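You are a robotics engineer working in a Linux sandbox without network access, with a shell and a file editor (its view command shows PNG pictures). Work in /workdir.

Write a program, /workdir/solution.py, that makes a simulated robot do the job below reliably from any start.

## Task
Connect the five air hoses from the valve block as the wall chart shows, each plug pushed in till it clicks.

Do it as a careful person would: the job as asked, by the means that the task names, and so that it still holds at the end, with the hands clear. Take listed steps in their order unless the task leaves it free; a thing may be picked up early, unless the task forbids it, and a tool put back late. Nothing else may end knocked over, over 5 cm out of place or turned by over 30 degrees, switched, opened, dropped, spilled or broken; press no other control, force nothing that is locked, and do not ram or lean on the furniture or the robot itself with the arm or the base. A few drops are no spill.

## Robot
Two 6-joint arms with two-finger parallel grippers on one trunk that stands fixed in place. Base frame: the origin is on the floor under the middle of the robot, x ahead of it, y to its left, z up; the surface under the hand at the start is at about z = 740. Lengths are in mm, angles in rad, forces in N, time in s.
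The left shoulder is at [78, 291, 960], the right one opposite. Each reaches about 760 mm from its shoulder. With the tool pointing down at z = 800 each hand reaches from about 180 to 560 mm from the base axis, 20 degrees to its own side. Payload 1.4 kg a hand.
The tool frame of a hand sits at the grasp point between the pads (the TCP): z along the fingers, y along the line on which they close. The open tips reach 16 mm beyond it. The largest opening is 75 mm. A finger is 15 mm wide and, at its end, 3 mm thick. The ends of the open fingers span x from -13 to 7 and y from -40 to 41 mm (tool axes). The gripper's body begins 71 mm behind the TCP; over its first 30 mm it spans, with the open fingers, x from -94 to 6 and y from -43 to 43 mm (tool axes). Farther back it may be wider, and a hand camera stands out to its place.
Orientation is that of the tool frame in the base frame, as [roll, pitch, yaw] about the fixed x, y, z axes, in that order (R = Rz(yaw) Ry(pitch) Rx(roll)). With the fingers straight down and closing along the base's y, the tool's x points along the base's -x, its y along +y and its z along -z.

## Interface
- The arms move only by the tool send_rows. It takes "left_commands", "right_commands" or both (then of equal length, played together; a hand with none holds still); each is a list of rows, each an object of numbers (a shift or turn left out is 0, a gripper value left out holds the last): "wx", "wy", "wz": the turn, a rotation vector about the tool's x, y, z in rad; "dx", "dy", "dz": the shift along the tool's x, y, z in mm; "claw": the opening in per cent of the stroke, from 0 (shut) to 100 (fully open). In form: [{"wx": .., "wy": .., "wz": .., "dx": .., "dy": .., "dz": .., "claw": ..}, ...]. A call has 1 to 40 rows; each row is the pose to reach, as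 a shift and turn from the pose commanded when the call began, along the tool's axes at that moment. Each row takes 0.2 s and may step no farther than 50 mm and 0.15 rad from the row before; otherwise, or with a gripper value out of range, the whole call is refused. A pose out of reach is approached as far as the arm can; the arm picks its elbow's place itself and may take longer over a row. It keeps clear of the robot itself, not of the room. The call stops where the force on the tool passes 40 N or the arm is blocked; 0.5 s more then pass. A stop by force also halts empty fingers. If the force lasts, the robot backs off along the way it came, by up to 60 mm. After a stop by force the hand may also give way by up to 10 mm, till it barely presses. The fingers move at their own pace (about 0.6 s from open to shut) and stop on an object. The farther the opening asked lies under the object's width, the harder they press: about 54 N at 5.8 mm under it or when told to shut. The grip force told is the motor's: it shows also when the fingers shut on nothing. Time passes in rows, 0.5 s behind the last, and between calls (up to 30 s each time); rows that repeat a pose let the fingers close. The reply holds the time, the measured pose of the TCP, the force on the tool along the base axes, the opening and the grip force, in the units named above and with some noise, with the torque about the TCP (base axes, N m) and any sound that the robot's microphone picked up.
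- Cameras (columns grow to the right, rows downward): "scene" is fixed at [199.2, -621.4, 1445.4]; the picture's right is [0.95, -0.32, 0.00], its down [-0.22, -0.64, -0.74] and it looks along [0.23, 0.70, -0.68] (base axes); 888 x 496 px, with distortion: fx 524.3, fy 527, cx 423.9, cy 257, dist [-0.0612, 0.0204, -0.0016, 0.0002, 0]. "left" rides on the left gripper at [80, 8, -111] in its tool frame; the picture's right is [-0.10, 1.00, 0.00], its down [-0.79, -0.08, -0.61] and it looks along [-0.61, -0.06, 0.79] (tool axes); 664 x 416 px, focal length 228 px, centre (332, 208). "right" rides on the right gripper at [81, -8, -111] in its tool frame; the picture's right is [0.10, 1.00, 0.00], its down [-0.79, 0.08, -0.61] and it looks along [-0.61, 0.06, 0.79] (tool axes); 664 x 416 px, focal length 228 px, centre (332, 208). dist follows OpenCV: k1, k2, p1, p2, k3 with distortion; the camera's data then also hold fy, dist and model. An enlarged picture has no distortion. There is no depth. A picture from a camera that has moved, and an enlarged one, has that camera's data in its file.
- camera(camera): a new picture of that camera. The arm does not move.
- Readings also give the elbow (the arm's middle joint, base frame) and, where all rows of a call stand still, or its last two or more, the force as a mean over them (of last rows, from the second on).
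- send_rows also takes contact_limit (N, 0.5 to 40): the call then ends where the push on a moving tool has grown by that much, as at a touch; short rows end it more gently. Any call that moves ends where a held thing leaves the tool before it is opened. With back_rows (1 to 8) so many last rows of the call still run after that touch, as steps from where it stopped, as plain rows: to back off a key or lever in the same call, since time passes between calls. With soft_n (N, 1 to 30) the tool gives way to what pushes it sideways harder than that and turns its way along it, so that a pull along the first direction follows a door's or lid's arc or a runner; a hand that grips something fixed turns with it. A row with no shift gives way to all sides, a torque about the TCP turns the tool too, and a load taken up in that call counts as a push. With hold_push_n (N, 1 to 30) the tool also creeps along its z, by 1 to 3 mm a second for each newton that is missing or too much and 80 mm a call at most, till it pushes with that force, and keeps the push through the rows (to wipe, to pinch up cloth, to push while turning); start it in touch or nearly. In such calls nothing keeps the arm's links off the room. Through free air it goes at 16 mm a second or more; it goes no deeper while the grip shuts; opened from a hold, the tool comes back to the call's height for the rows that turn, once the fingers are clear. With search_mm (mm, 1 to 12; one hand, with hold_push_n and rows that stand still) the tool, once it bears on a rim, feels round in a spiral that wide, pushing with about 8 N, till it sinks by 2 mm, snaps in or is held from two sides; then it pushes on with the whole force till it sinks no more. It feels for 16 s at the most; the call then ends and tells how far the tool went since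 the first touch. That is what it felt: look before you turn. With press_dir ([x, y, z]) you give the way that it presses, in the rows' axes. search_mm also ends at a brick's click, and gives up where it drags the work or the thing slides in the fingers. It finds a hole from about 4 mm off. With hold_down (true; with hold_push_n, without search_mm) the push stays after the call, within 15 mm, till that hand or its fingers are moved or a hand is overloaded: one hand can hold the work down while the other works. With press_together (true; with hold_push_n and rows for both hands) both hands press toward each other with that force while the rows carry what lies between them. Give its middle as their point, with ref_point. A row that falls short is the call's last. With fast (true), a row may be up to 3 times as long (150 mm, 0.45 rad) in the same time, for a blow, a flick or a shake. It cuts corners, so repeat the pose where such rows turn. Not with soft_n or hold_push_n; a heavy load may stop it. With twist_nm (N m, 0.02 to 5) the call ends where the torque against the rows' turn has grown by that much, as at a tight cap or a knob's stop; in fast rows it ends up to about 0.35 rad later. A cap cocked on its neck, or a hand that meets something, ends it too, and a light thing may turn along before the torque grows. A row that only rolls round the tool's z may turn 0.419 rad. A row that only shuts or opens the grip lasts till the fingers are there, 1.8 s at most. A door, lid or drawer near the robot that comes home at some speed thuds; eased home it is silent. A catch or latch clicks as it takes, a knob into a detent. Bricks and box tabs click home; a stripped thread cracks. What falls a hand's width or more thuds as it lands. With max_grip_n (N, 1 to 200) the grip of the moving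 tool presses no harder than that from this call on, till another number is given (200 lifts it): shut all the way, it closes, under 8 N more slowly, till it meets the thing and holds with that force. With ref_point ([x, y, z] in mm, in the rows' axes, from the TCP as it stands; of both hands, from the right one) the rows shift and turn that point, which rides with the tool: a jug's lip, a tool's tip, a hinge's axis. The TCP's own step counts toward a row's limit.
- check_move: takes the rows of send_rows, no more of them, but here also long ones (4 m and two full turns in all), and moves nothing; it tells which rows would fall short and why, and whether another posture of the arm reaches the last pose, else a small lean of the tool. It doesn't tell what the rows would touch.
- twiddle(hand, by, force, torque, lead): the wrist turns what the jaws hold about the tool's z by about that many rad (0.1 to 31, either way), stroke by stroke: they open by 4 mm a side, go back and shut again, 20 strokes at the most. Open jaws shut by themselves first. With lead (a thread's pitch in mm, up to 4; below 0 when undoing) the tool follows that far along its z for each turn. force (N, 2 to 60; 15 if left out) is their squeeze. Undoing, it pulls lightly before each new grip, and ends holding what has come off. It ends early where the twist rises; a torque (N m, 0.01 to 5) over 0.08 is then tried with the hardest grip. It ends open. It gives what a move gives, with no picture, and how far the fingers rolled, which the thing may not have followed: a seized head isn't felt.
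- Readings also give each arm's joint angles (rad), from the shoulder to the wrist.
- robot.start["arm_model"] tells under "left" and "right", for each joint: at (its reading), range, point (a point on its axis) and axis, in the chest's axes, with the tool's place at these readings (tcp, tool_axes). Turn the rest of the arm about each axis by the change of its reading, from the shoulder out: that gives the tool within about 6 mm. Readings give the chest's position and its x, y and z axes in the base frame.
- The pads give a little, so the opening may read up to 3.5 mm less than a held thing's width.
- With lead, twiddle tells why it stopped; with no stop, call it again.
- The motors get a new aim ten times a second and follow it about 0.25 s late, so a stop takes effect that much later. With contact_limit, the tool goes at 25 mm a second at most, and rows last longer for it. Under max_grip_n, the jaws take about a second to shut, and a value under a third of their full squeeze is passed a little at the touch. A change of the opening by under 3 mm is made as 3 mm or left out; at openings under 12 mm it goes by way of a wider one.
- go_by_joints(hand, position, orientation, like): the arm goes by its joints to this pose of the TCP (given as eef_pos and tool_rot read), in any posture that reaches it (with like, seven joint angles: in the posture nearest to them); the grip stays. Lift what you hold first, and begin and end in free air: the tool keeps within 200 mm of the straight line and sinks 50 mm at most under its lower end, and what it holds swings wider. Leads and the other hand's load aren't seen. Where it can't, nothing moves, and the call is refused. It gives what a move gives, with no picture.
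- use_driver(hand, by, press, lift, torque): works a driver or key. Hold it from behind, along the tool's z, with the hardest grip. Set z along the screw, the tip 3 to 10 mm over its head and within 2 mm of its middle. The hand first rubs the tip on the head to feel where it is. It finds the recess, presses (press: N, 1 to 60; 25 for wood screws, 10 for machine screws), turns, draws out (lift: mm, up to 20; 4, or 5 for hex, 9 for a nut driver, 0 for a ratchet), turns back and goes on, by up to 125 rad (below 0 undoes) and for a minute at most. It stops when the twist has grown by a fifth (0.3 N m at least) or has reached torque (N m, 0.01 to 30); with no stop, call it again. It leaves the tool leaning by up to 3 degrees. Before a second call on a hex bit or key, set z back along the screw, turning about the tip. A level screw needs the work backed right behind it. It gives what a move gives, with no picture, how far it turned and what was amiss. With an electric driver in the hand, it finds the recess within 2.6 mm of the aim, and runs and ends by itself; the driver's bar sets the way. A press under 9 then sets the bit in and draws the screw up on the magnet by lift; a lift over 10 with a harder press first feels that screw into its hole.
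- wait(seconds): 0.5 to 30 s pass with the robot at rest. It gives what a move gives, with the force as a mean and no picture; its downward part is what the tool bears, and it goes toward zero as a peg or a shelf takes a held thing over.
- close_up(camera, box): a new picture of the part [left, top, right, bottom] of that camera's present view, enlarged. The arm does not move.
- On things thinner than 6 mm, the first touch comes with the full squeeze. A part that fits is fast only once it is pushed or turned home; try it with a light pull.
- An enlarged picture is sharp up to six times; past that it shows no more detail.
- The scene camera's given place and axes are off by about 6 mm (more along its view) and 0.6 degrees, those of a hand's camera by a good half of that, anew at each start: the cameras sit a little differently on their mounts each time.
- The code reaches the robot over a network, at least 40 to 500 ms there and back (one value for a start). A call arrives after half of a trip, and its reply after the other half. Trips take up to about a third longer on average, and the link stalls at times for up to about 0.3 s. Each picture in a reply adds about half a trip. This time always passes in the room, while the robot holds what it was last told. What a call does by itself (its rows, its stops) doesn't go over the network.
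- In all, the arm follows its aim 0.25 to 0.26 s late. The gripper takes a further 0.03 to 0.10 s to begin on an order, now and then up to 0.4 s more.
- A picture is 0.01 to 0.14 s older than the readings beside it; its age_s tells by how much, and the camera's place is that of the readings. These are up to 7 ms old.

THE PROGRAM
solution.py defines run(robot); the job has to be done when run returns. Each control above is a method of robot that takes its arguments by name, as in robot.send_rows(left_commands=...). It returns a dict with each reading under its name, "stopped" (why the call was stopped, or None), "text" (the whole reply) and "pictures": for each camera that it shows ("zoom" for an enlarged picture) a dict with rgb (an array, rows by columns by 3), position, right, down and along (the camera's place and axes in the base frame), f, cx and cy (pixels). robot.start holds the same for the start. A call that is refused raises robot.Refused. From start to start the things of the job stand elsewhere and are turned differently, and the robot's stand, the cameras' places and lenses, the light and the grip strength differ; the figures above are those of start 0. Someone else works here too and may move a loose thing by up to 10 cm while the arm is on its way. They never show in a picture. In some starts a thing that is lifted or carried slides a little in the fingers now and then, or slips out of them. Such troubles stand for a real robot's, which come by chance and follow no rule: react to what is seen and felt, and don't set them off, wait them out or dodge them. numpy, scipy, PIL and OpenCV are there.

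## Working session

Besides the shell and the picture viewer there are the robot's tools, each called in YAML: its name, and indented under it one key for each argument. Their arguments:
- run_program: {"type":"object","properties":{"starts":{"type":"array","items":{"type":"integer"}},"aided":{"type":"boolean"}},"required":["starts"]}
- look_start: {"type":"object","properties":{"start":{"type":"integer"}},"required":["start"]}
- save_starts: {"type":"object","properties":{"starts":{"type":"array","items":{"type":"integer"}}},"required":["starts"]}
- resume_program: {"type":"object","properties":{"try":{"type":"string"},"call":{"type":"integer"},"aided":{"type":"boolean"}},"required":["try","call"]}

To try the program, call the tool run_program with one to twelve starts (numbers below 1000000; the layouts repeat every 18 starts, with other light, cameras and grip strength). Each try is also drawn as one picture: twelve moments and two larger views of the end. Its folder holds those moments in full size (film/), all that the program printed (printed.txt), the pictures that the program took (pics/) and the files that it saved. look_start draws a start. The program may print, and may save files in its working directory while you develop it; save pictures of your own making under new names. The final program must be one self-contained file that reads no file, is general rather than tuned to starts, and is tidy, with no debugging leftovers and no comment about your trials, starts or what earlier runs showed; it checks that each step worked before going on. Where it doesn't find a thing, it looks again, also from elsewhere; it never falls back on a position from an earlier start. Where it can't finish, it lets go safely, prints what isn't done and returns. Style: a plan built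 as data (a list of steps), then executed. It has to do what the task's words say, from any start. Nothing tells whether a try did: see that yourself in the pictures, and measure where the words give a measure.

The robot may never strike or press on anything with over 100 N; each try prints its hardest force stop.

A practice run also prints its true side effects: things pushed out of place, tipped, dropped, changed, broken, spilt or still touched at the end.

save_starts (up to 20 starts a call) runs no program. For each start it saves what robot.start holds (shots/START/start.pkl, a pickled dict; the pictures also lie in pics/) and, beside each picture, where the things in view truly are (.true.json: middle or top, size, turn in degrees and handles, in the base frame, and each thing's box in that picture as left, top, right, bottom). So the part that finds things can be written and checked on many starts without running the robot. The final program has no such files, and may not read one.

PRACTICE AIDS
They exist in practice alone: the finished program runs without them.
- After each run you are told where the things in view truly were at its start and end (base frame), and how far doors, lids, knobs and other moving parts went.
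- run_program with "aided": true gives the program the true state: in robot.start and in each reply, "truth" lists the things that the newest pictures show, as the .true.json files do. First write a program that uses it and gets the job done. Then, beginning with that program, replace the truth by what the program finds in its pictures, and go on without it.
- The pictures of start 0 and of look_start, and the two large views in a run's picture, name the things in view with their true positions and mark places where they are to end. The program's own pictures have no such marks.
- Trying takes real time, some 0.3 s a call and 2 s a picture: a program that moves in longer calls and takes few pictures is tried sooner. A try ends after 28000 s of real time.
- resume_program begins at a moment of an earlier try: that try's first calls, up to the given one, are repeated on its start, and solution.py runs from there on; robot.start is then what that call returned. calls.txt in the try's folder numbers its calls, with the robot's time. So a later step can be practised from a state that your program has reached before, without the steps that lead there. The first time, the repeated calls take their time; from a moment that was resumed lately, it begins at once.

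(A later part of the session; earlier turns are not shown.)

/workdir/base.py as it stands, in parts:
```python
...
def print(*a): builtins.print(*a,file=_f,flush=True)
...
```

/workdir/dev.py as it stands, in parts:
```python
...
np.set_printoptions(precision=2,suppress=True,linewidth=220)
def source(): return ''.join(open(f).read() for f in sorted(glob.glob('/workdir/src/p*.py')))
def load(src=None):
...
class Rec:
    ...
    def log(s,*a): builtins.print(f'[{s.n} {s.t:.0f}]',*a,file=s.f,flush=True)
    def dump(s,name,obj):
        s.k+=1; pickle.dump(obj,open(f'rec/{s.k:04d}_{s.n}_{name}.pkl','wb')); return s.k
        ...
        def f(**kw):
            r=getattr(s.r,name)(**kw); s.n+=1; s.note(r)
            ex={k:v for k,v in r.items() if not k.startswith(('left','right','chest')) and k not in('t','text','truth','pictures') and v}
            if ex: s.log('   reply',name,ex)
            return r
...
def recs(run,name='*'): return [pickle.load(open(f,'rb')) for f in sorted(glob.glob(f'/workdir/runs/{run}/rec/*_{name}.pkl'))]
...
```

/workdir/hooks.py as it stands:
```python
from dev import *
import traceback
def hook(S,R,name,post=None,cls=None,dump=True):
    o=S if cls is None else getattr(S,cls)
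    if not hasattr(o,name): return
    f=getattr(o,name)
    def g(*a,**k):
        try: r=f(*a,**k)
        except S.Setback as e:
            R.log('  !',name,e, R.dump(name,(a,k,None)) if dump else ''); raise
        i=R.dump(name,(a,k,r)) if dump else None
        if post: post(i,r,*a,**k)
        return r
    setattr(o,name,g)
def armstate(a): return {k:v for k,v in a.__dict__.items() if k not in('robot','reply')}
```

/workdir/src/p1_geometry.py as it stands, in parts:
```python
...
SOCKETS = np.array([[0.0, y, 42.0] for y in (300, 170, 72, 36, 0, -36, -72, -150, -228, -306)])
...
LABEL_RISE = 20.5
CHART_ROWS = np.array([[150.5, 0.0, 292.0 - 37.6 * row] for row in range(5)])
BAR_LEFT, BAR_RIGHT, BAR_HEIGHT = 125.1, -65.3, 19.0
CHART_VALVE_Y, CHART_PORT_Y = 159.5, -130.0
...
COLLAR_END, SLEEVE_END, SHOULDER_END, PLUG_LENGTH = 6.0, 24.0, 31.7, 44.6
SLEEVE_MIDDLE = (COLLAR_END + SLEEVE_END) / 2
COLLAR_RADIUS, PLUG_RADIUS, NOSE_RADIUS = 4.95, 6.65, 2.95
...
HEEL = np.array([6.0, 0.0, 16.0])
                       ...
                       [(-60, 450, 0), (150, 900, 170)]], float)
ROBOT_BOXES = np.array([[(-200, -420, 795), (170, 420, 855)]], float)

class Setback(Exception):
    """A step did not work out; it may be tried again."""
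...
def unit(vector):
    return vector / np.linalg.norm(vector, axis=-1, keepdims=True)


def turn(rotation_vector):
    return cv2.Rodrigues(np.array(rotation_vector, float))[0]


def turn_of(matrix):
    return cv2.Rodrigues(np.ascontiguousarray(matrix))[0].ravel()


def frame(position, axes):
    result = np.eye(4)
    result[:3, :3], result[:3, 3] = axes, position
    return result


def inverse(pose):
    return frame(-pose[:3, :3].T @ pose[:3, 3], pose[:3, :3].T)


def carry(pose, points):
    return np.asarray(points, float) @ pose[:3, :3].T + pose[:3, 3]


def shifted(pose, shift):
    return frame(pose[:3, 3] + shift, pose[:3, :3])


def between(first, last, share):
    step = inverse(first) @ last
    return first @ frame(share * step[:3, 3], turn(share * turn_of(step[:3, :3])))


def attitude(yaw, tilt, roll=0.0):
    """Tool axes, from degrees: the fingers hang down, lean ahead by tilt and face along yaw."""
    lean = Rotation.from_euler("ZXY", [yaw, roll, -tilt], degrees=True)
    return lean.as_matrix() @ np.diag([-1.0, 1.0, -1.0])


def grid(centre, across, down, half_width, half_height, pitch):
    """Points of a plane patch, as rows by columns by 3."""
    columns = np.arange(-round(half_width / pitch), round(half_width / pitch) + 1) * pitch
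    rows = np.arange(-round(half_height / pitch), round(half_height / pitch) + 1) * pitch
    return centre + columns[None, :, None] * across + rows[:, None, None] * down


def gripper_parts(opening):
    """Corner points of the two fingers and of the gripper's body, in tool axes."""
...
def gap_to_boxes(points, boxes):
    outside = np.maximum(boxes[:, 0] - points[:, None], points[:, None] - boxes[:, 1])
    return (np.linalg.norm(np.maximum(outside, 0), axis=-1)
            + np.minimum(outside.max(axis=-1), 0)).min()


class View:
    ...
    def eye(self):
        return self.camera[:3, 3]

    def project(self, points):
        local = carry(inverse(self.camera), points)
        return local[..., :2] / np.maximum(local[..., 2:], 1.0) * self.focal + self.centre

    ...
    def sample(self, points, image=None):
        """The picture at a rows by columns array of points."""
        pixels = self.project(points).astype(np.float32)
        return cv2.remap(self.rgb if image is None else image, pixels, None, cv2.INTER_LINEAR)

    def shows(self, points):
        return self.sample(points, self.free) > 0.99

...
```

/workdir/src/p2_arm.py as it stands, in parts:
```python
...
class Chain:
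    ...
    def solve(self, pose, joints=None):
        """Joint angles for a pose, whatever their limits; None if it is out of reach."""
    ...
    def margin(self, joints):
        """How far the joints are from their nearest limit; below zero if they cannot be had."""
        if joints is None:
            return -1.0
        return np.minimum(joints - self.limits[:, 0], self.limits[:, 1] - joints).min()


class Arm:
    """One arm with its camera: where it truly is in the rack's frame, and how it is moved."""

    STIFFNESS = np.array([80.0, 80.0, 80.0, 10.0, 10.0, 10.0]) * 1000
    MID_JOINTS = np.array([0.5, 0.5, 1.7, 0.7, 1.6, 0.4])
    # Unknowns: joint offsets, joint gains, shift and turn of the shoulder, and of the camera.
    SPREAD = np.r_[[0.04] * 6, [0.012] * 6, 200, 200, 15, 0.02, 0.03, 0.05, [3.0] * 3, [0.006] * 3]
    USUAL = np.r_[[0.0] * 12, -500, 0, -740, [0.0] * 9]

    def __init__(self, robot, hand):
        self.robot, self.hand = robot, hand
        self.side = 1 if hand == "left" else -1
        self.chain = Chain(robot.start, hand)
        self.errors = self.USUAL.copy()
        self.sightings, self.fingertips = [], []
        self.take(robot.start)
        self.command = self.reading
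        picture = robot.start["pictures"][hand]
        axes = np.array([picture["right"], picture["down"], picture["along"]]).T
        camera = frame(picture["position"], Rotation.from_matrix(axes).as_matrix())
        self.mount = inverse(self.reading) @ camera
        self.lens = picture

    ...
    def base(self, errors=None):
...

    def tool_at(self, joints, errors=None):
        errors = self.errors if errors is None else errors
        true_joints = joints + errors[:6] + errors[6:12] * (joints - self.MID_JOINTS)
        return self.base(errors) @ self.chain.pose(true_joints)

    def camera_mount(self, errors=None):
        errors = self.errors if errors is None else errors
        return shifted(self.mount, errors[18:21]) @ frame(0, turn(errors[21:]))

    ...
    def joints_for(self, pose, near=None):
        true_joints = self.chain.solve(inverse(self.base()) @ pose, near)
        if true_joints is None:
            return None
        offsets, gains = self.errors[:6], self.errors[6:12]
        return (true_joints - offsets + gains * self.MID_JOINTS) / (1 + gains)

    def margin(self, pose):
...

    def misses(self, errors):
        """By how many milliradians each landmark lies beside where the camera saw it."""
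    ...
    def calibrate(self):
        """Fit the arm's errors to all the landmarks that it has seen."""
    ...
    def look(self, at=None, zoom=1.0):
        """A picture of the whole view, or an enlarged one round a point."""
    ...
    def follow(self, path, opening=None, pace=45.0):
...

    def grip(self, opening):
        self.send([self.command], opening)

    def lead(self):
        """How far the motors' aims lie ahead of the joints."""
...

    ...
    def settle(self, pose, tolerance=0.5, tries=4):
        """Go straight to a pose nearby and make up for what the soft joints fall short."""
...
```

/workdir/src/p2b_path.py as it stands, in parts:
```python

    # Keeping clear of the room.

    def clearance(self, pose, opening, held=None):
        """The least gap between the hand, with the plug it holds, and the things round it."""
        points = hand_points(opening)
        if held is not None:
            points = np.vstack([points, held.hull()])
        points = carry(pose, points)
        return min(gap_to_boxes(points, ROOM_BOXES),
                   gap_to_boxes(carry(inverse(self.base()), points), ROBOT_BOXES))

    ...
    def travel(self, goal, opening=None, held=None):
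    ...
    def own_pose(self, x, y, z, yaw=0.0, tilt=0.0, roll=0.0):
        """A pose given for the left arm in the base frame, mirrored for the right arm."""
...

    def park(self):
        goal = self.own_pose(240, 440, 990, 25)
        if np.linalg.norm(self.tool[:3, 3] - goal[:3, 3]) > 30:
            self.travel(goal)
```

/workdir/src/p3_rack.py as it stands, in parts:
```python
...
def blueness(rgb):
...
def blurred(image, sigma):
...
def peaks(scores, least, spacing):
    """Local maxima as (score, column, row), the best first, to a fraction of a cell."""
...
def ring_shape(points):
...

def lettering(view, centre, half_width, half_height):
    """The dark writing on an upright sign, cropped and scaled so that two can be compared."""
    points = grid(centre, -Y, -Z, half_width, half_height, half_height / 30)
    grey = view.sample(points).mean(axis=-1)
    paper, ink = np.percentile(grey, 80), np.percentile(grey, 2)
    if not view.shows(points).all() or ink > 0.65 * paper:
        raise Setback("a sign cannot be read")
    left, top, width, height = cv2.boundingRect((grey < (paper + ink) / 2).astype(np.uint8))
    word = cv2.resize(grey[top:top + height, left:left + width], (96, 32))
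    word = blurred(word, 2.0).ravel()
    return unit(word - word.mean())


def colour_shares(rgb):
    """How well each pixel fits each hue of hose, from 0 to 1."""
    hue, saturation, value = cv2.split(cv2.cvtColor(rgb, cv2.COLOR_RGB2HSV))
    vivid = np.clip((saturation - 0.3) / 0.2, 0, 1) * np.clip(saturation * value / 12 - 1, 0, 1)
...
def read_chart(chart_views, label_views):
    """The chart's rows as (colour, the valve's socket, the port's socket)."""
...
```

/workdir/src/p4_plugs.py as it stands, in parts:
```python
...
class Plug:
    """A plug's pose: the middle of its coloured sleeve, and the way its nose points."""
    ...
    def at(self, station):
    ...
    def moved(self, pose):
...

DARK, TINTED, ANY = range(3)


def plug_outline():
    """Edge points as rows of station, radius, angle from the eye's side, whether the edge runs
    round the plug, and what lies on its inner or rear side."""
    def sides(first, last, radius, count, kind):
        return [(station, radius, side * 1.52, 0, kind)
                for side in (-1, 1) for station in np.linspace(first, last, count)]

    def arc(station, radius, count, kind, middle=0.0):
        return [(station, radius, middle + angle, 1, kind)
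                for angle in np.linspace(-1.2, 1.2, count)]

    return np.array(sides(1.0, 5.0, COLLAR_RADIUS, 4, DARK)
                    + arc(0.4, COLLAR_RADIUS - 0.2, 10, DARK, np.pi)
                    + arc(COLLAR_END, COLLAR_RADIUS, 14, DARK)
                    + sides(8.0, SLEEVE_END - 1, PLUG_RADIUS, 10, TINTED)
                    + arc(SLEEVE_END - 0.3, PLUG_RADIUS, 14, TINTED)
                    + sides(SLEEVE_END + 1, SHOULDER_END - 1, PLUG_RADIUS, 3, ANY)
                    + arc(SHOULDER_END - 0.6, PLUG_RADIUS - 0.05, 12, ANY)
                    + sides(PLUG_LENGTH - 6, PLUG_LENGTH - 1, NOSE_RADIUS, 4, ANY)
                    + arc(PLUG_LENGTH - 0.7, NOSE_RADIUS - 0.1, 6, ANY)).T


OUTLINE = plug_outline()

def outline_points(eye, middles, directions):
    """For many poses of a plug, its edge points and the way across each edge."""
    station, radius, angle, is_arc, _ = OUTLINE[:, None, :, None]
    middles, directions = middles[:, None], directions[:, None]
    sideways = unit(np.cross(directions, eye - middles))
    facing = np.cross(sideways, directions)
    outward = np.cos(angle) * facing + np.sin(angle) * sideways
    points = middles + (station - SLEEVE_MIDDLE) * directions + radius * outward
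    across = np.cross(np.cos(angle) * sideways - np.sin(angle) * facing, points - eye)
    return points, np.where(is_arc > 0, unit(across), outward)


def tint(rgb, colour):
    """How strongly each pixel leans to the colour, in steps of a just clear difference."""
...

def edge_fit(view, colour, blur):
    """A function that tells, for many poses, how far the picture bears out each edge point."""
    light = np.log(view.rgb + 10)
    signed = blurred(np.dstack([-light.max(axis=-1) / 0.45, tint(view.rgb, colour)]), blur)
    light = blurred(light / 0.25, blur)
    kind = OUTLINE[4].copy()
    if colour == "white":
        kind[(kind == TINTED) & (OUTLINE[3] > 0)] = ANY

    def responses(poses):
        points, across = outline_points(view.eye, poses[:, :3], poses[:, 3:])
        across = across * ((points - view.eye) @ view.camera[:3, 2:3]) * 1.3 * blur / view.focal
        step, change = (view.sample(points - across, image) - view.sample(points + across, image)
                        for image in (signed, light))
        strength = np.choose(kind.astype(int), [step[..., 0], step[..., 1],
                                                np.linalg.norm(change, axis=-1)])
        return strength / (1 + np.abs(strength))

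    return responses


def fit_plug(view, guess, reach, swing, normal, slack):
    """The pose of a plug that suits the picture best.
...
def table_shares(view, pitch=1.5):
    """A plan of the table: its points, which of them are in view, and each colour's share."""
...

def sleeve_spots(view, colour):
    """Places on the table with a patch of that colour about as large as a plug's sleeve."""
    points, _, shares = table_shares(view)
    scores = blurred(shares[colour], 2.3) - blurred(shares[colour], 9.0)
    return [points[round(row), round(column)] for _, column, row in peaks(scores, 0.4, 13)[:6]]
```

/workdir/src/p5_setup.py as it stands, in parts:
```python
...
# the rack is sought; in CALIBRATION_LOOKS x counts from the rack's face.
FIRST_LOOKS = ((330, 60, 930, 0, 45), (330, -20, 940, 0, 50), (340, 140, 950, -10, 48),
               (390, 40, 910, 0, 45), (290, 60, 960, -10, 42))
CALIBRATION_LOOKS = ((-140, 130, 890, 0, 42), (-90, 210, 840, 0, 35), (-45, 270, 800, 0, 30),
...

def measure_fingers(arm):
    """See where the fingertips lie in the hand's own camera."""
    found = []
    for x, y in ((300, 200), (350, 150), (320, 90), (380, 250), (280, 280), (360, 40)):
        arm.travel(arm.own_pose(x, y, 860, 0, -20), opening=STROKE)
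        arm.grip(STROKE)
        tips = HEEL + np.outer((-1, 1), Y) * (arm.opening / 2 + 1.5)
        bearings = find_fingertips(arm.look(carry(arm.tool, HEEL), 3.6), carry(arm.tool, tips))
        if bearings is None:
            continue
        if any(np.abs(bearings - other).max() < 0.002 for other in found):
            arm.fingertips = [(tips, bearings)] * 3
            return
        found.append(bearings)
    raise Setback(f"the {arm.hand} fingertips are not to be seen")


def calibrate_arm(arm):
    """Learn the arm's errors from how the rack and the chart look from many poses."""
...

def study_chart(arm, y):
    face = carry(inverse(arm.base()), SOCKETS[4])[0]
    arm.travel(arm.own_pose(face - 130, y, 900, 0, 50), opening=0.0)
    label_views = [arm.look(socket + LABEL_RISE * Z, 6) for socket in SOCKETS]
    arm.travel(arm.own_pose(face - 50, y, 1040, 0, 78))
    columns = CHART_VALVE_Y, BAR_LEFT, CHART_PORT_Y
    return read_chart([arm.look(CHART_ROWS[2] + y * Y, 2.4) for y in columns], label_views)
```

View /workdir/v/a.png

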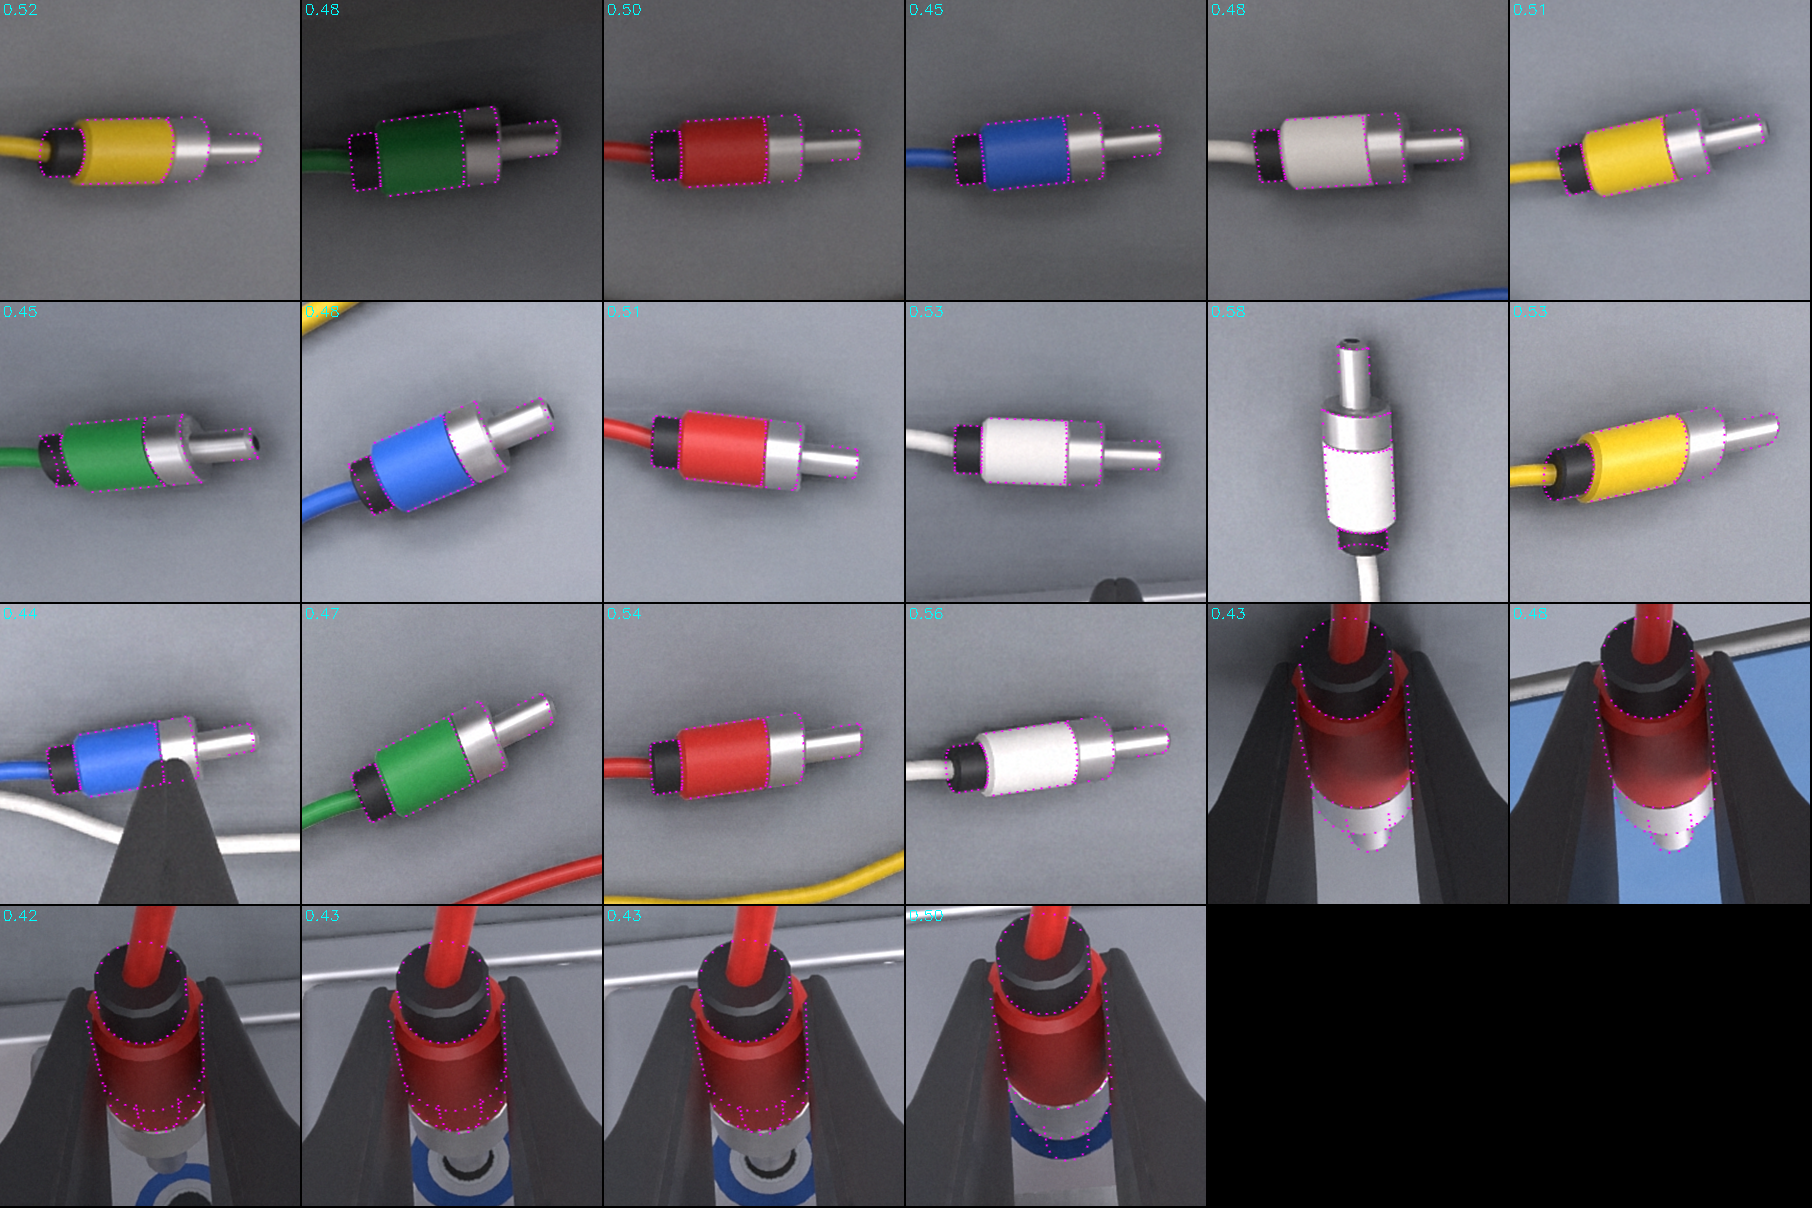

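```bash
cd /workdir && cat > ed.py <<'E'
import glob
def rep(a,b):
    n=0
    for p in glob.glob('/workdir/src/p*.py'):
        s=open(p).read(); n+=s.count(a)
    assert n==1,(n,a)
    for p in glob.glob('/workdir/src/p*.py'):
        s=open(p).read()
        if a in s: open(p,'w').write(s.replace(a,b))
def func(name,new):
    "replace a def/class by name (method names as Class.name)"
    import ast
    import dev
    src=dev.source(); body=ast.parse(src).body
    for part in name.split('.'):
        node=[n for n in body if getattr(n,'name',None)==part][0]; body=node.body
    first=min([node.lineno]+[d.lineno for d in node.decorator_list])
    old=''.join(src.splitlines(True)[first-1:node.end_lineno])
    if new.strip(): rep(old,new.strip('\n')+'\n')
    else: rep(('\n' if '.' in name else '\n\n')+old,'')
E
python3 - <<'E'
from ed import *
rep('''    # Unknowns: joint offsets, joint gains, shift and turn of the shoulder, and of the camera.
    SPREAD = np.r_[[0.04] * 6, [0.012] * 6, 200, 200, 15, 0.02, 0.03, 0.05, [3.0] * 3, [0.006] * 3]
    USUAL = np.r_[[0.0] * 12, -500, 0, -740, [0.0] * 9]''','''    # The unknown errors: the joints' offsets and gains, the shoulder's shift and turn, the
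    # camera's shift and turn, and the gripper's shift.
    USUAL = np.r_[[0.0] * 12, -500, 0, -740, [0.0] * 12]
    SPREAD = np.r_[[0.04] * 6, [0.012] * 6, 200, 200, 15, 0.02, 0.03, 0.05,
                   [3.0] * 3, [0.006] * 3, [3.0] * 3]''')
rep('''        return self.base(errors) @ self.chain.pose(true_joints)''','''        return self.base(errors) @ self.chain.pose(true_joints) @ frame(errors[24:], np.eye(3))''')
rep("turn(errors[21:]))","turn(errors[21:24]))")
rep('''        true_joints = self.chain.solve(inverse(self.base()) @ pose, near)
''','''        pose = inverse(self.base()) @ pose @ frame(-self.errors[24:], np.eye(3))
        true_joints = self.chain.solve(pose, near)
''')
func('Arm.replace_camera','')
rep('''
    # Keeping clear of the room.
''','''
    def load(self, point, force):
        """The lead of the aims that makes the hand press with this force and hold its attitude."""
        _, points, axes = self.chain.forward(self.joints)
        to_read = self.reading @ inverse(self.tool)
        levers = np.cross(axes, carry(to_read, point) - points)
        return levers @ (to_read[:3, :3] @ force) / self.STIFFNESS

    # Keeping clear of the room.
''')
rep('''ROBOT_BOXES = np.array([[(-200, -420, 795), (170, 420, 855)]], float)''','''STAND = np.array([(-200, -430, 788), (160, 430, 862)], float)''')
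rep("gap_to_boxes(carry(inverse(self.base()), points), ROBOT_BOXES))","gap_to_boxes(carry(inverse(self.base()), points), self.stand[None]))")
rep('''        self.sightings, self.fingertips = [], []
''','''        self.sightings, self.fingertips = [], []
        self.stand = STAND + 15 * X
''')
func('plug_outline','''
def plug_outline():
    """Edge points as rows of station, radius, angle from the eye's side, the way out across the
    edge (along the axis, or 0 for sideways), and what lies inside it."""
    def sides(first, last, radius, count, kind):
        return [(station, radius, side * 1.52, 0, kind)
                for side in (-1, 1) for station in np.linspace(first, last, count)]

    def arc(station, radius, count, kind, way=1):
        return [(station, radius, angle, way, kind) for angle in np.linspace(-1.15, 1.15, count)]

    return np.array(sides(1.0, 5.0, COLLAR_RADIUS, 5, DARK)
                    + arc(0.6, COLLAR_RADIUS - 0.1, 12, DARK, -1)
                    + arc(COLLAR_END, COLLAR_RADIUS, 16, DARK)
                    + sides(7.4, SLEEVE_END - 1, PLUG_RADIUS, 9, TINTED)
                    + arc(SLEEVE_END - 0.3, PLUG_RADIUS, 16, TINTED)
                    + sides(SLEEVE_END + 1, SHOULDER_END - 1, PLUG_RADIUS, 2, PLAIN)
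                    + arc(SHOULDER_END - 0.6, PLUG_RADIUS - 0.05, 10, PLAIN)
                    + sides(PLUG_LENGTH - 5, PLUG_LENGTH - 1, NOSE_RADIUS, 3, PLAIN)
                    + arc(PLUG_LENGTH - 0.7, NOSE_RADIUS - 0.1, 6, PLAIN)).T
''')
rep("DARK, TINTED, ANY = range(3)","DARK, TINTED, PLAIN = range(3)")
func('outline_points','''
def outline_points(eye, middles, directions):
    """For many poses of a plug, its edge points and the way out across each edge."""
    station, radius, angle, way, _ = OUTLINE[:, None, :, None]
    middles, directions = middles[:, None], directions[:, None]
    sideways = unit(np.cross(directions, eye - middles))
    from_behind = (directions * (eye - middles)).sum(axis=-1, keepdims=True) < 0
    facing = np.cross(sideways, directions) * np.where(from_behind & (way < 0), -1, 1)
    outward = np.cos(angle) * facing + np.sin(angle) * sideways
    points = middles + (station - SLEEVE_MIDDLE) * directions + radius * outward
    forward = np.cross(np.cos(angle) * sideways - np.sin(angle) * facing, points - eye)
    return points, np.where(way == 0, outward, way * unit(forward))
''')
func('edge_fit','''
def edge_fit(view, colour, blur):
    """A function that tells, for many poses, how far the picture bears out each edge point."""
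    light = np.log(view.rgb + 10)
    plain = 1 - sum(colour_shares(view.rgb).values())
    signed = blurred(np.dstack([-light.max(axis=-1) / 0.3, tint(view.rgb, colour), plain]), blur)
    light = blurred(light / 0.25, blur)
    kind = OUTLINE[4].astype(int)
    if colour == "white":
        kind[(kind == TINTED) & (OUTLINE[3] > 0)] = PLAIN

    def responses(poses):
        points, across = outline_points(view.eye, poses[:, :3], poses[:, 3:])
        across = across * ((points - view.eye) @ view.camera[:3, 2:3]) * 1.3 * blur / view.focal
        inner, outer = view.sample(points - across, signed), view.sample(points + across, signed)
        change = view.sample(points - across, light) - view.sample(points + across, light)
        step = inner - outer
        strength = np.choose(kind, [step[..., 0], step[..., 1], np.linalg.norm(change, axis=-1)])
        return strength / (1 + np.abs(strength)) * np.where(kind == PLAIN, inner[..., 2], 1)

    return responses
''')
func('sleeve_spots','''
def sleeve_spots(points, share):
    """(score, place) for each lone patch of a colour that is about as large as a sleeve."""
    scores = blurred(share, 2.3) - 1.5 * blurred(share, 9.0)
    return [(score, points[round(row), round(column)])
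            for score, column, row in peaks(scores, 0.3, 13)]
''')
func('lettering','''
def lettering(view, centre, half_width, half_height):
    """The dark writing on an upright sign, cropped and scaled so that two can be compared."""
    points = grid(centre, -Y, -Z, half_width, half_height, half_height / 30)
    grey = view.sample(points).mean(axis=-1)
    paper, ink = np.percentile(grey, 80), np.percentile(grey, 2)
    _, blots = cv2.connectedComponents((grey < (paper + ink) / 2).astype(np.uint8))
    rim = np.r_[0, blots[[0, -1]].ravel(), blots[:, [0, -1]].ravel()]
    letters = ~np.isin(blots, rim) & (np.bincount(blots.ravel())[blots] > 60)
    if not view.shows(points).all() or ink > 0.65 * paper or not letters.any():
        raise Setback("a sign cannot be read")
    left, top, width, height = cv2.boundingRect(letters.astype(np.uint8))
    word = cv2.resize(grey[top:top + height, left:left + width], (96, 32))
    word = blurred(word, 2.0).ravel()
    return unit(word - word.mean())
''')
rep('''FIRST_LOOKS = ((330, 60, 930, 0, 45), (330, -20, 940, 0, 50), (340, 140, 950, -10, 48),
               (390, 40, 910, 0, 45), (290, 60, 960, -10, 42))''','''FIRST_LOOKS = ((330, 60, 930, 0, 40), (330, -10, 940, 0, 44), (340, 140, 950, -10, 42),
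               (390, 40, 910, 0, 40), (290, 60, 960, -10, 36))''')
func('study_chart','''
def measure_stand(arm):
    """See where the front edge of the robot's own dark stand lies for this arm."""
    arm.travel(arm.own_pose(300, 250, 930, 0, -22), opening=0.0)
    view = arm.look()
    points = grid(np.array([STAND[1, 0], arm.side * 200, STAND[0, 2]]), Y, X, 180, 28, 1.0)
    seen = carry(arm.base(), points)
    light = blurred(np.log(view.sample(seen).mean(axis=-1) + 10), 1.0)
    steps = np.mean(np.clip(np.diff(light, axis=0), -0.1, 0.1) * view.shows(seen)[:-1], axis=1)
    if steps.max() > 0.02:
        arm.stand[1, 0] = points[steps.argmax(), 0, 0] + 3


def study_chart(arm, y):
    """Read the labels over the sockets and then the chart, from in front of the valve block."""
    arm.travel(frame((-135, y, 190), attitude(0, 42)), opening=0.0)
    label_views = [arm.look(socket + LABEL_RISE * Z, 6) for socket in SOCKETS]
    arm.travel(frame((-75, y, 300), attitude(0, 62)))
    columns = CHART_VALVE_Y, BAR_LEFT, CHART_PORT_Y
    return read_chart([arm.look(CHART_ROWS[2] + y * Y, 2.2) for y in columns], label_views)
''')
rep('''    measure_fingers(arm)
    arm.calibrate()
''','''    measure_fingers(arm)
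    arm.calibrate()
    measure_stand(arm)
''')
func('Arm.park','''
    def park(self):
        """Wait at the side, out of the other arm's way, with the table in view."""
        goal = self.own_pose(285, 460, 990, 0, -10)
        if np.linalg.norm(self.tool[:3, 3] - goal[:3, 3]) > 20:
            self.travel(goal)
''')
E
cat >> src/p4_plugs.py <<'E'


def find_hole(view, socket, plug, tool):
    """Where the socket's middle shows on the rack's face, seen past the plug in the fingers."""
    pitch, half, reach = 0.125, 11.0, 7.0
    points = grid(socket, Y, Z, half, half, pitch)
    usable = np.ones_like(view.free)
    offset = tool[:3, 1] * ((plug.middle - tool[:3, 3]) @ tool[:3, 1])
    rounds = np.array([(0, np.cos(angle), np.sin(angle)) for angle in np.arange(0, 6.28, 0.3)])
    hiding = [carry(tool, finger) + offset for finger in gripper_parts(11.0)[:2]]
    hiding += [np.vstack([plug.at(station) + (radius + 0.5) * rounds for station in (0.0, end)])
               for end, radius in ((SHOULDER_END, PLUG_RADIUS), (PLUG_LENGTH, NOSE_RADIUS))]
    for part in hiding:
        cv2.fillConvexPoly(usable, cv2.convexHull(view.project(part).astype(np.int32)), 0)
    mask = (view.sample(points, usable) > 0.99).astype(np.float32)
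    rings = ring_shape(grid(0, Y, Z, half + reach, half + reach, pitch)).astype(np.float32)
    scores = cv2.matchTemplate(rings, blueness(view.sample(points)), cv2.TM_CCOEFF_NORMED, mask=mask)
    found = peaks(np.nan_to_num(scores, posinf=0, neginf=0), 0.6, 9)
    if mask.mean() < 0.1 or not found:
        return None
    _, column, row = found[0]
    return socket + (reach - column * pitch) * Y + (reach - row * pitch) * Z
E
cat > src/p6_hand.py <<'E'


# ---------------------------------------------------------------- handling one plug

@dataclass(frozen=True)
class Grasp:
    """A way to take a plug that lies on the table; angles are in degrees."""

    tilt: float = 30.0
    roll: float = 0.0
    backward: bool = False

    @property
    def opening(self):
        return 22.0 if self.roll == 0 else 19.0

    def pose(self, plug):
        axes = attitude(plug.yaw + 180 * self.backward, self.tilt, self.roll)
        lowest = HEEL if self.tilt >= 0 else TOE
        station = 9.5 if (self.tilt >= 0) != self.backward else 22.0
        roll = np.radians(abs(self.roll))
        depth = (PLUG_RADIUS - (self.opening / 2 + 3) * np.sin(roll)) / np.cos(roll)
        down = unit(axes[:, 1] * axes[2, 1] - Z)
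        return frame(plug.at(station) + depth * down - axes @ lowest, axes)

    def suits(self, arm, plug):
        pose = self.pose(plug)
        return all(arm.clearance(stop, self.opening) > 4 and arm.margin(stop) > 0.06
                   for stop in (pose, hover_over(pose)))


PUSHING_GRASPS = [Grasp(30, roll) for roll in (0, 7, -7, 13, -13)]
MOVING_GRASPS = [Grasp(tilt, roll, backward) for roll in (0, 7, -7, 13, -13, 20, -20, 27, -27)
                 for tilt in (15, 0, 30, -15, -30) for backward in (False, True)]


def hover_over(pose):
    return shifted(pose, 30 * unit(Z - pose[:3, 1] * pose[2, 1]))


def level(plug, height=PLUG_RADIUS):
    return Plug(plug.colour, np.r_[plug.middle[:2], height], unit(plug.direction * (1, 1, 0)))


def aimed(held, tip, roll):
    """The tool's pose that points the held plug straight at the rack with its tip there."""
    up = unit(np.cross(held.direction, Y))
    axes = turn(np.radians(roll) * X) @ np.array([held.direction, np.cross(up, held.direction), up])
    return frame(tip - axes @ held.at(PLUG_LENGTH), axes)


def pushing_roll(arm, held, socket):
    """A roll round the plug with which the arm can push it all the way home, or None."""
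    for roll in (0, -10 * arm.side, -20 * arm.side, 10 * arm.side):
        home = aimed(held, socket + (PLUG_LENGTH - SHOULDER_END) * X, roll)
        stops = home, shifted(home, 35 * X), shifted(home, 35 * (Z - X))
        if arm.clearance(home, 13.0) > 0.8 and all(arm.margin(stop) > 0.1 for stop in stops):
            return roll
    return None


def see_lying(arm, plug, reach, swing, height=PLUG_RADIUS, slack=2.0):
    seen = fit_plug(arm.look(plug.at(22.0), 4.5), level(plug, height), reach, swing, Z, (slack, 0.05))
    if seen.quality < 0.3:
        raise Setback(f"the {plug.colour} plug is no longer where it was")
    return seen


def see_held(arm, held, reach=6.0):
    """How the plug lies in the fingers, in tool axes, with the picture that shows it."""
    if arm.opening < 9:
        raise Setback(f"the {held.colour} plug is not in the fingers")
    tool = arm.tool
    view = arm.look(carry(tool, (-14, 0, 14)), 5)
    seen = fit_plug(view, held.moved(tool), reach, reach / 20, tool[:3, 1], (2.0, 0.03))
    if seen.quality < 0.25:
        raise Setback(f"the {held.colour} plug lies askew in the fingers")
    return seen.moved(inverse(tool)), view


def pick(arm, plug, grasp):
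    """Take the plug off the table; gives how it lies in the fingers."""
    arm.travel(hover_over(grasp.pose(level(plug))), grasp.opening)
    plug = level(see_lying(arm, plug, 12.0, 0.5))
    pose = grasp.pose(plug)
    if arm.clearance(pose, grasp.opening) < 1.5 or arm.margin(pose) < 0.02:
        raise Setback(f"the {plug.colour} plug has to be taken another way")
    for _ in range(3):
        arm.settle(between(pose, hover_over(pose), 0.5), tolerance=1.0)
        arm.settle(shifted(pose, -3.5 * Z), tries=2)
        height = plug.middle[2] + arm.tool[2, 3] - pose[2, 3]
        plug = level(see_lying(arm, plug, 5.0, 0.2, height, 0.7), height)
        pose = grasp.pose(plug)
        if np.linalg.norm(arm.tool[:3, 3] - pose[:3, 3]) < 2.2:
            break
    held = plug.moved(inverse(pose))
    arm.grip(0.0)
    arm.settle(shifted(hover_over(pose), 10 * Z), tries=1)
    return see_held(arm, held)[0]


def line_up(arm, held, socket, roll):
    """Bring the plug's tip onto the camera's line of sight to the hole, just short of it."""
    arm.travel(aimed(held, socket - 14 * X, roll), held=held)
    hole = socket
    for attempt in range(7):
        held, view = see_held(arm, held, 6.0 if attempt == 0 else 2.0)
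        hole = find_hole(view, hole, held.moved(arm.tool), arm.tool)
        if hole is None:
            raise Setback("the socket is not to be seen")
        sight = unit(hole - view.eye)
        gap = hole - carry(arm.tool, held.at(PLUG_LENGTH))
        if np.linalg.norm(np.cross(gap, sight)) < 0.3 and gap @ sight < 7:
            break
        arm.settle(aimed(held, hole - 5 * sight, roll), tolerance=0.2, tries=5)
    return held, hole, sight
E
sed -i 's/^HEEL = .*/HEEL, TOE = np.array([[6.0, 0.0, 16.0], [-6.5, 0.0, 16.0]])/' src/p1_geometry.py
cat > src/p7_job.py <<'E'


# ---------------------------------------------------------------- the job

def spot_plugs(arms, colour, count, found):
    """Add the loose plugs of a colour that the arms see from where they are."""
    spots = []
    for arm in arms:
        points, _, shares = table_shares(arm.look())
        spots += [(score - 1e-4 * np.linalg.norm(place - arm.tool[:3, 3]), place, arm)
                  for score, place in sleeve_spots(points, shares[colour])]
    for _, place, arm in sorted(spots, key=lambda spot: -spot[0])[:12]:
        if len(found) < count and all(np.linalg.norm(place - plug.middle) > 13 for plug in found):
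            plug = fit_plug(arm.look(place, 6), Plug(colour, place, X), 7.0, np.pi, Z, (2.0, 0.05))
            if plug.quality > 0.33:
                found.append(plug)
    return found
E
cat >> hooks.py <<'E'
def standard(S,R):
    for n in('find_socket_row','find_fingertips','read_chart'): hook(S,R,n,lambda i,r,*a,n=n:R.log(n,i,r if n=='read_chart' or r is None else len(r[0])))
    hook(S,R,'send_batch',lambda i,r,a,b,o:R.log('   ',a.hand[0],len(b),a.tool[:3,3],'lead',(a.lead()*1000).round(),'w',a.opening,'F',a.reply[a.hand+'_wrist_force']),'Arm',False)
    hook(S,R,'settle',lambda i,r,a,p,**k:R.log('  settle',a.tool[:3,3]-p[:3,3],np.degrees(S.turn_of(a.tool[:3,:3]@p[:3,:3].T))),'Arm',False)
    hook(S,R,'fit_plug',lambda i,r,v,g,*a:R.log('  fit',i,r.colour,r.middle,r.direction,'q %.2f'%r.quality,'off',r.middle-g.middle))
    hook(S,R,'find_hole',lambda i,r,v,s,p,t:R.log('  hole',i,r,'tip',p.at(44.6),None if r is None else np.cross(np.cross(S.unit(r-v.eye),r-p.at(44.6)),S.unit(r-v.eye))))
    hook(S,R,'table_shares',None,dump=False); f=S.table_shares; S.table_shares=lambda v,*a:(R.dump('table',v),f(v,*a))[1]
    def hd(p):
        up=S.unit(np.cross(p.direction,S.Y)); e=S.HEEL-p.at(0.); return 'heel s %.1f depth %.1f y %.1f tilt %.1f skew %.1f'%(e@p.direction,-e@up,p.middle[1],np.degrees(np.arctan2(p.direction[2],-p.direction[0])),np.degrees(p.direction[1]))
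    hook(S,R,'see_held',lambda i,r,a,*_:R.log('  held',hd(r[0]),'w',a.opening),dump=False)
    def cal(i,r,a):
        m=np.linalg.norm(a.misses(a.errors),axis=1); R.log('CAL',a.hand,len(a.sightings),np.percentile(m,[50,90,100]),m[-2:],a.errors[12:15],a.errors[18:21],a.errors[24:],a.stand[1,0]); R.dump('arm',armstate(a))
    hook(S,R,'calibrate_arm',cal,dump=False)
E
cat > solution.py <<'E'
import sys; sys.path.insert(0,'/workdir')
from hooks import *
def run(robot):
    S=load(); R=Rec(robot); standard(S,R); X,Y,Z=S.X,S.Y,S.Z
    arms=a,o=[S.Arm(R,h) for h in('left','right')]
    def truth(col): 
        c=S.carry(S.inverse(a.base()),a.tool[:3,3]); R.log('  truth',[(t['centre'],t['yaw'],t['tilt']) for t in R.truth if t['name']==col+' hose plug' and np.linalg.norm(t['centre']-c)<90])
    try:
        o.park(); S.calibrate_arm(a)
        try: S.study_chart(a,0)
        except S.Setback as e: R.log('CHART',e)
        for col,so in (('white',1),('red',2)):
          try:
            a.park(); P=S.spot_plugs([a],col,1,[])[0]; so=S.SOCKETS[so]
            g=[g for g in S.PUSHING_GRASPS if g.suits(a,S.level(P))]; R.log(g)
            if not g: continue
            held=S.pick(a,P,g[0]); roll=S.pushing_roll(a,held,so); R.log('roll',roll); roll=roll or 0
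            held,hole,sight=S.line_up(a,held,so,roll); truth(col)
            for d in(-2,.5,3): a.settle(S.aimed(held,hole+d*sight,roll),.3,2 if d<0 else 1); truth(col)
            for F in (3,6,9,12,14,16,10,4,0,-3,-6,0):
                tip=S.carry(a.tool,held.at(44.6)); q=a.joints_for(S.aimed(held,hole+tip[0]*X,roll),a.joints)
                a.follow([q+a.load(tip,F*X)]*3); R.log('F',F,'tip',S.carry(a.tool,held.at(44.6))-hole); truth(col)
                if F in(3,16,0): h,v=S.see_held(a,held); S.find_hole(v,hole,h.moved(a.tool),a.tool)
            a.grip(24); a.settle(S.shifted(a.tool,30*Z-8*X),tries=1); R.dump('after',a.look(so-16*X,4)); truth(col)
          except S.Setback as e: R.log('SETBACK',e); a.grip(30)
        a.park()
    except Exception as e: R.log(traceback.format_exc()); print('EXC',e)
E
sed -i '/for v,T,B in recs/,+1d' t3.py; python3 t3.py | tail -13
```

```text
4 white [-1.15 -0.1   1.61] -0.4 -0.027 0.58 0.57
9 white [-0.83  0.36 -0.11] 1.2 -0.055 0.66 0.54
9 yellow [-1.8  -1.64  1.41] 0.4 -0.0 0.56 0.49
9 blue [ 1.5  -1.49  1.17] 20.2 -0.056 0.48 0.53
9 green [-0.65  0.13  3.8 ] 5.4 -0.056 0.52 0.49
9 red [-1.44 -0.29  1.08] 0.6 -0.003 0.58 0.47
9 white [-1.96 -1.07  1.35] 0.4 -0.009 0.59 0.51
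[-1.34 -1.61 12.93] [-0.91 -0.    0.42] 0.46024696783069335 [-28.24  -1.73  25.28] [362.61 259.78]
[-2.12 -1.46 13.08] [-0.91 -0.    0.42] 0.516366094209488 [-29.04  -1.46  25.39] [363.22 259.75]
[-1.66 -1.22 12.65] [-0.91 -0.    0.42] 0.4933114496247953 [-28.48  -1.26  25.17] [363.01 258.34]
[-2.82 -1.43 14.19] [-0.92  0.    0.39] 0.5338193624946947 [-30.03  -1.32  25.85] [365.11 263.65]
[-2.1  -1.3  13.64] [-0.92  0.    0.4 ] 0.5418248372887523 [-29.23  -1.27  25.47] [364.62 262.8 ]
[-2.05 -1.1  12.99] [-0.92 -0.01  0.4 ] 0.48351289379569473 [-29.23  -1.4   24.71] [362.08 264.8 ]
```

run_program:
  starts: [0,9]
  aided: true

```text
start 0: the program ran to its end; ended at 70 s after 50 calls; force stops 0; side effects: none; picture: runs/011_start0/film.png
truly, at the start (base frame, mm): yellow air hose middle [296.0, 182.0, 743.0]; yellow hose plug middle [312.0, 407.0, 747.0], turned 175.0 degrees; yellow hose plug middle [276.0, -43.0, 747.0], turned -5.0 degrees; blue air hose middle [396.0, 11.0, 743.0]; blue hose plug middle [392.0, 236.0, 747.0], turned -179.0 degrees; blue hose plug middle [396.0, -215.0, 747.0], turned 0.0 degrees; green air hose middle [184.0, 46.0, 743.0]; green hose plug middle [179.0, 272.0, 747.0], turned -179.0 degrees; green hose plug middle [184.0, -179.0, 747.0], turned 1.0 degrees; red air hose middle [263.0, 63.0, 743.0]; red hose plug middle [270.0, 288.0, 747.0], turned 178.0 degrees; red hose plug middle [251.0, -162.0, 747.0], turned -3.0 degrees; white air hose middle [351.0, -45.0, 743.0]; white hose plug middle [358.0, 180.0, 747.0], turned 178.0 degrees; white hose plug middle [340.0, -271.0, 747.0], turned -2.0 degrees
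truly, at the end (base frame, mm): yellow air hose middle [296.0, 182.0, 743.0]; yellow hose plug middle [312.0, 407.0, 747.0], turned 175.0 degrees; yellow hose plug middle [276.0, -43.0, 747.0], turned -5.0 degrees; blue air hose middle [396.0, 11.0, 743.0]; blue hose plug middle [396.0, -215.0, 747.0], turned 0.0 degrees; green air hose middle [184.0, 46.0, 743.0]; green hose plug middle [179.0, 272.0, 747.0], turned -179.0 degrees; green hose plug middle [184.0, -179.0, 747.0], turned 1.0 degrees; red air hose middle [263.0, 63.0, 743.0]; red hose plug middle [270.0, 288.0, 747.0], turned 178.0 degrees; red hose plug middle [251.0, -162.0, 747.0], turned -3.0 degrees; white air hose middle [351.0, -45.0, 743.0]; white hose plug middle [358.0, 180.0, 747.0], turned 178.0 degrees; white hose plug middle [340.0, -271.0, 747.0], turned -2.0 degrees; copper nozzle middle [325.0, -640.0, 875.0], turned -90.0 degrees; lens barrel middle [325.0, -640.0, 827.0], turned -90.0 degrees
EXC the left arm has no clear way to the place

start 9: the program ran to its end; ended at 69 s after 55 calls; force stops 0; side effects: none; picture: runs/011_start9/film.png
truly, at the start (base frame, mm): yellow air hose middle [385.0, 190.0, 743.0]; yellow hose plug middle [362.0, 414.0, 747.0], turned -175.0 degrees; yellow hose plug middle [404.0, -35.0, 747.0], turned 5.0 degrees; blue air hose middle [495.0, -14.0, 743.0]; blue hose plug middle [474.0, 210.0, 747.0], turned 160.0 degrees; blue hose plug middle [511.0, -238.0, 747.0], turned 2.0 degrees; green air hose middle [385.0, -3.0, 744.0]; green hose plug middle [327.0, 214.0, 747.0], turned -169.0 degrees; green hose plug middle [436.0, -222.0, 747.0], turned 16.0 degrees; red air hose middle [346.0, 63.0, 743.0]; red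 hose plug middle [352.0, 287.0, 747.0], turned -179.0 degrees; red hose plug middle [332.0, -162.0, 747.0], turned -3.0 degrees; white air hose middle [441.0, 181.0, 746.0]; white hose plug middle [480.0, 374.0, 747.0], turned -177.0 degrees; white hose plug middle [275.0, 116.0, 747.0], turned -105.0 degrees
truly, at the end (base frame, mm): yellow air hose middle [385.0, 190.0, 743.0]; yellow hose plug middle [362.0, 414.0, 747.0], turned -175.0 degrees; yellow hose plug middle [404.0, -35.0, 747.0], turned 5.0 degrees; blue air hose middle [495.0, -14.0, 743.0]; blue hose plug middle [474.0, 210.0, 747.0], turned 160.0 degrees; blue hose plug middle [511.0, -238.0, 747.0], turned 2.0 degrees; green air hose middle [385.0, -3.0, 744.0]; green hose plug middle [327.0, 214.0, 747.0], turned -169.0 degrees; green hose plug middle [436.0, -222.0, 747.0], turned 16.0 degrees; red air hose middle [346.0, 63.0, 743.0]; red hose plug middle [352.0, 287.0, 747.0], turned -179.0 degrees; red hose plug middle [332.0, -162.0, 747.0], turned -3.0 degrees; white air hose middle [441.0, 181.0, 746.0]; white hose plug middle [480.0, 374.0, 747.0], turned -177.0 degrees; white hose plug middle [275.0, 116.0, 747.0], turned -105.0 degrees; lens barrel middle [425.0, -590.0, 827.0], turned -90.0 degrees
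EXC the left arm has no clear way to the place
```

```bash
cd /workdir && grep -v 'lead' runs/011_start{0,9}/log.txt -h | cut -c1-220 | grep -v '^    '; cat >> dev.py <<'E'
def mkarm(st):
    import sol
    a=sol.Arm.__new__(sol.Arm); a.__dict__.update(st); return a
E
python3 - <<'E'
from dev import *
S=load(); from sol import *
a=mkarm(recs('011_start0','arm')[0])
for p in ((285,460,990,0,-10),(300,460,970,0,-8),(310,460,960,0,-5),(300,250,930,0,-22),(300,200,860,0,-20)):
    q=a.joints_for(a.own_pose(*p)); print(p,q,a.chain.margin(q))
E
```

```text
[3 7] find_socket_row 1 None
[5 10] find_socket_row 2 7
[28 49] find_fingertips 3 3
[31 53] find_fingertips 4 3
[33 55] CAL left 11 [1.04 2.1  3.87] [0.37 0.41] [-454.18  -49.16 -744.54] [-1.4  -3.95  3.25] [ 0.42 -1.05 -5.44] 167.0
[48 66]   ! read_chart the chart does not clearly match the rack 6
[48 66] CHART the chart does not clearly match the rack
[48 66] SETBACK the left arm has no clear way to the place
[49 68] SETBACK the left arm has no clear way to the place
[50 70] Traceback (most recent call last):
  File "solution.py", line 26, in run
  File "sol.py", line 449, in park
  File "sol.py", line 438, in travel
  File "sol.py", line 434, in route
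sol.Setback: the left arm has no clear way to the place

[3 7] find_socket_row 1 10
[30 47] find_fingertips 2 None
[33 50] find_fingertips 3 3
[36 53] find_fingertips 4 3
[38 56] CAL left 13 [0.83 3.13 4.11] [0.25 0.19] [-550.73 -102.51 -739.33] [2.74 1.33 2.35] [ 1.61 -0.14 -2.76] 164.0
[53 65]   ! read_chart the chart does not clearly match the rack 6
[53 65] CHART the chart does not clearly match the rack
[53 65] SETBACK the left arm has no clear way to the place
[54 68] SETBACK the left arm has no clear way to the place
[55 69] Traceback (most recent call last):
  File "solution.py", line 26, in run
  File "sol.py", line 449, in park
  File "sol.py", line 438, in travel
  File "sol.py", line 434, in route
sol.Setback: the left arm has no clear way to the place

(285, 460, 990, 0, -10) [-0.5   0.3   1.5   1.54  1.67 -0.47] -0.001815150805402732
(300, 460, 970, 0, -8) [-0.48  0.33  1.54  1.45  1.65 -0.46] 0.08751090275009887
(310, 460, 960, 0, -5) [-0.48  0.32  1.57  1.38  1.62 -0.46] 0.16045207328833744
(300, 250, 930, 0, -22) [0.14 0.43 1.65 1.48 1.52 0.15] 0.05279627247648033
(300, 200, 860, 0, -20) [0.29 0.54 1.77 1.21 1.48 0.29] 0.3217099350339665
```

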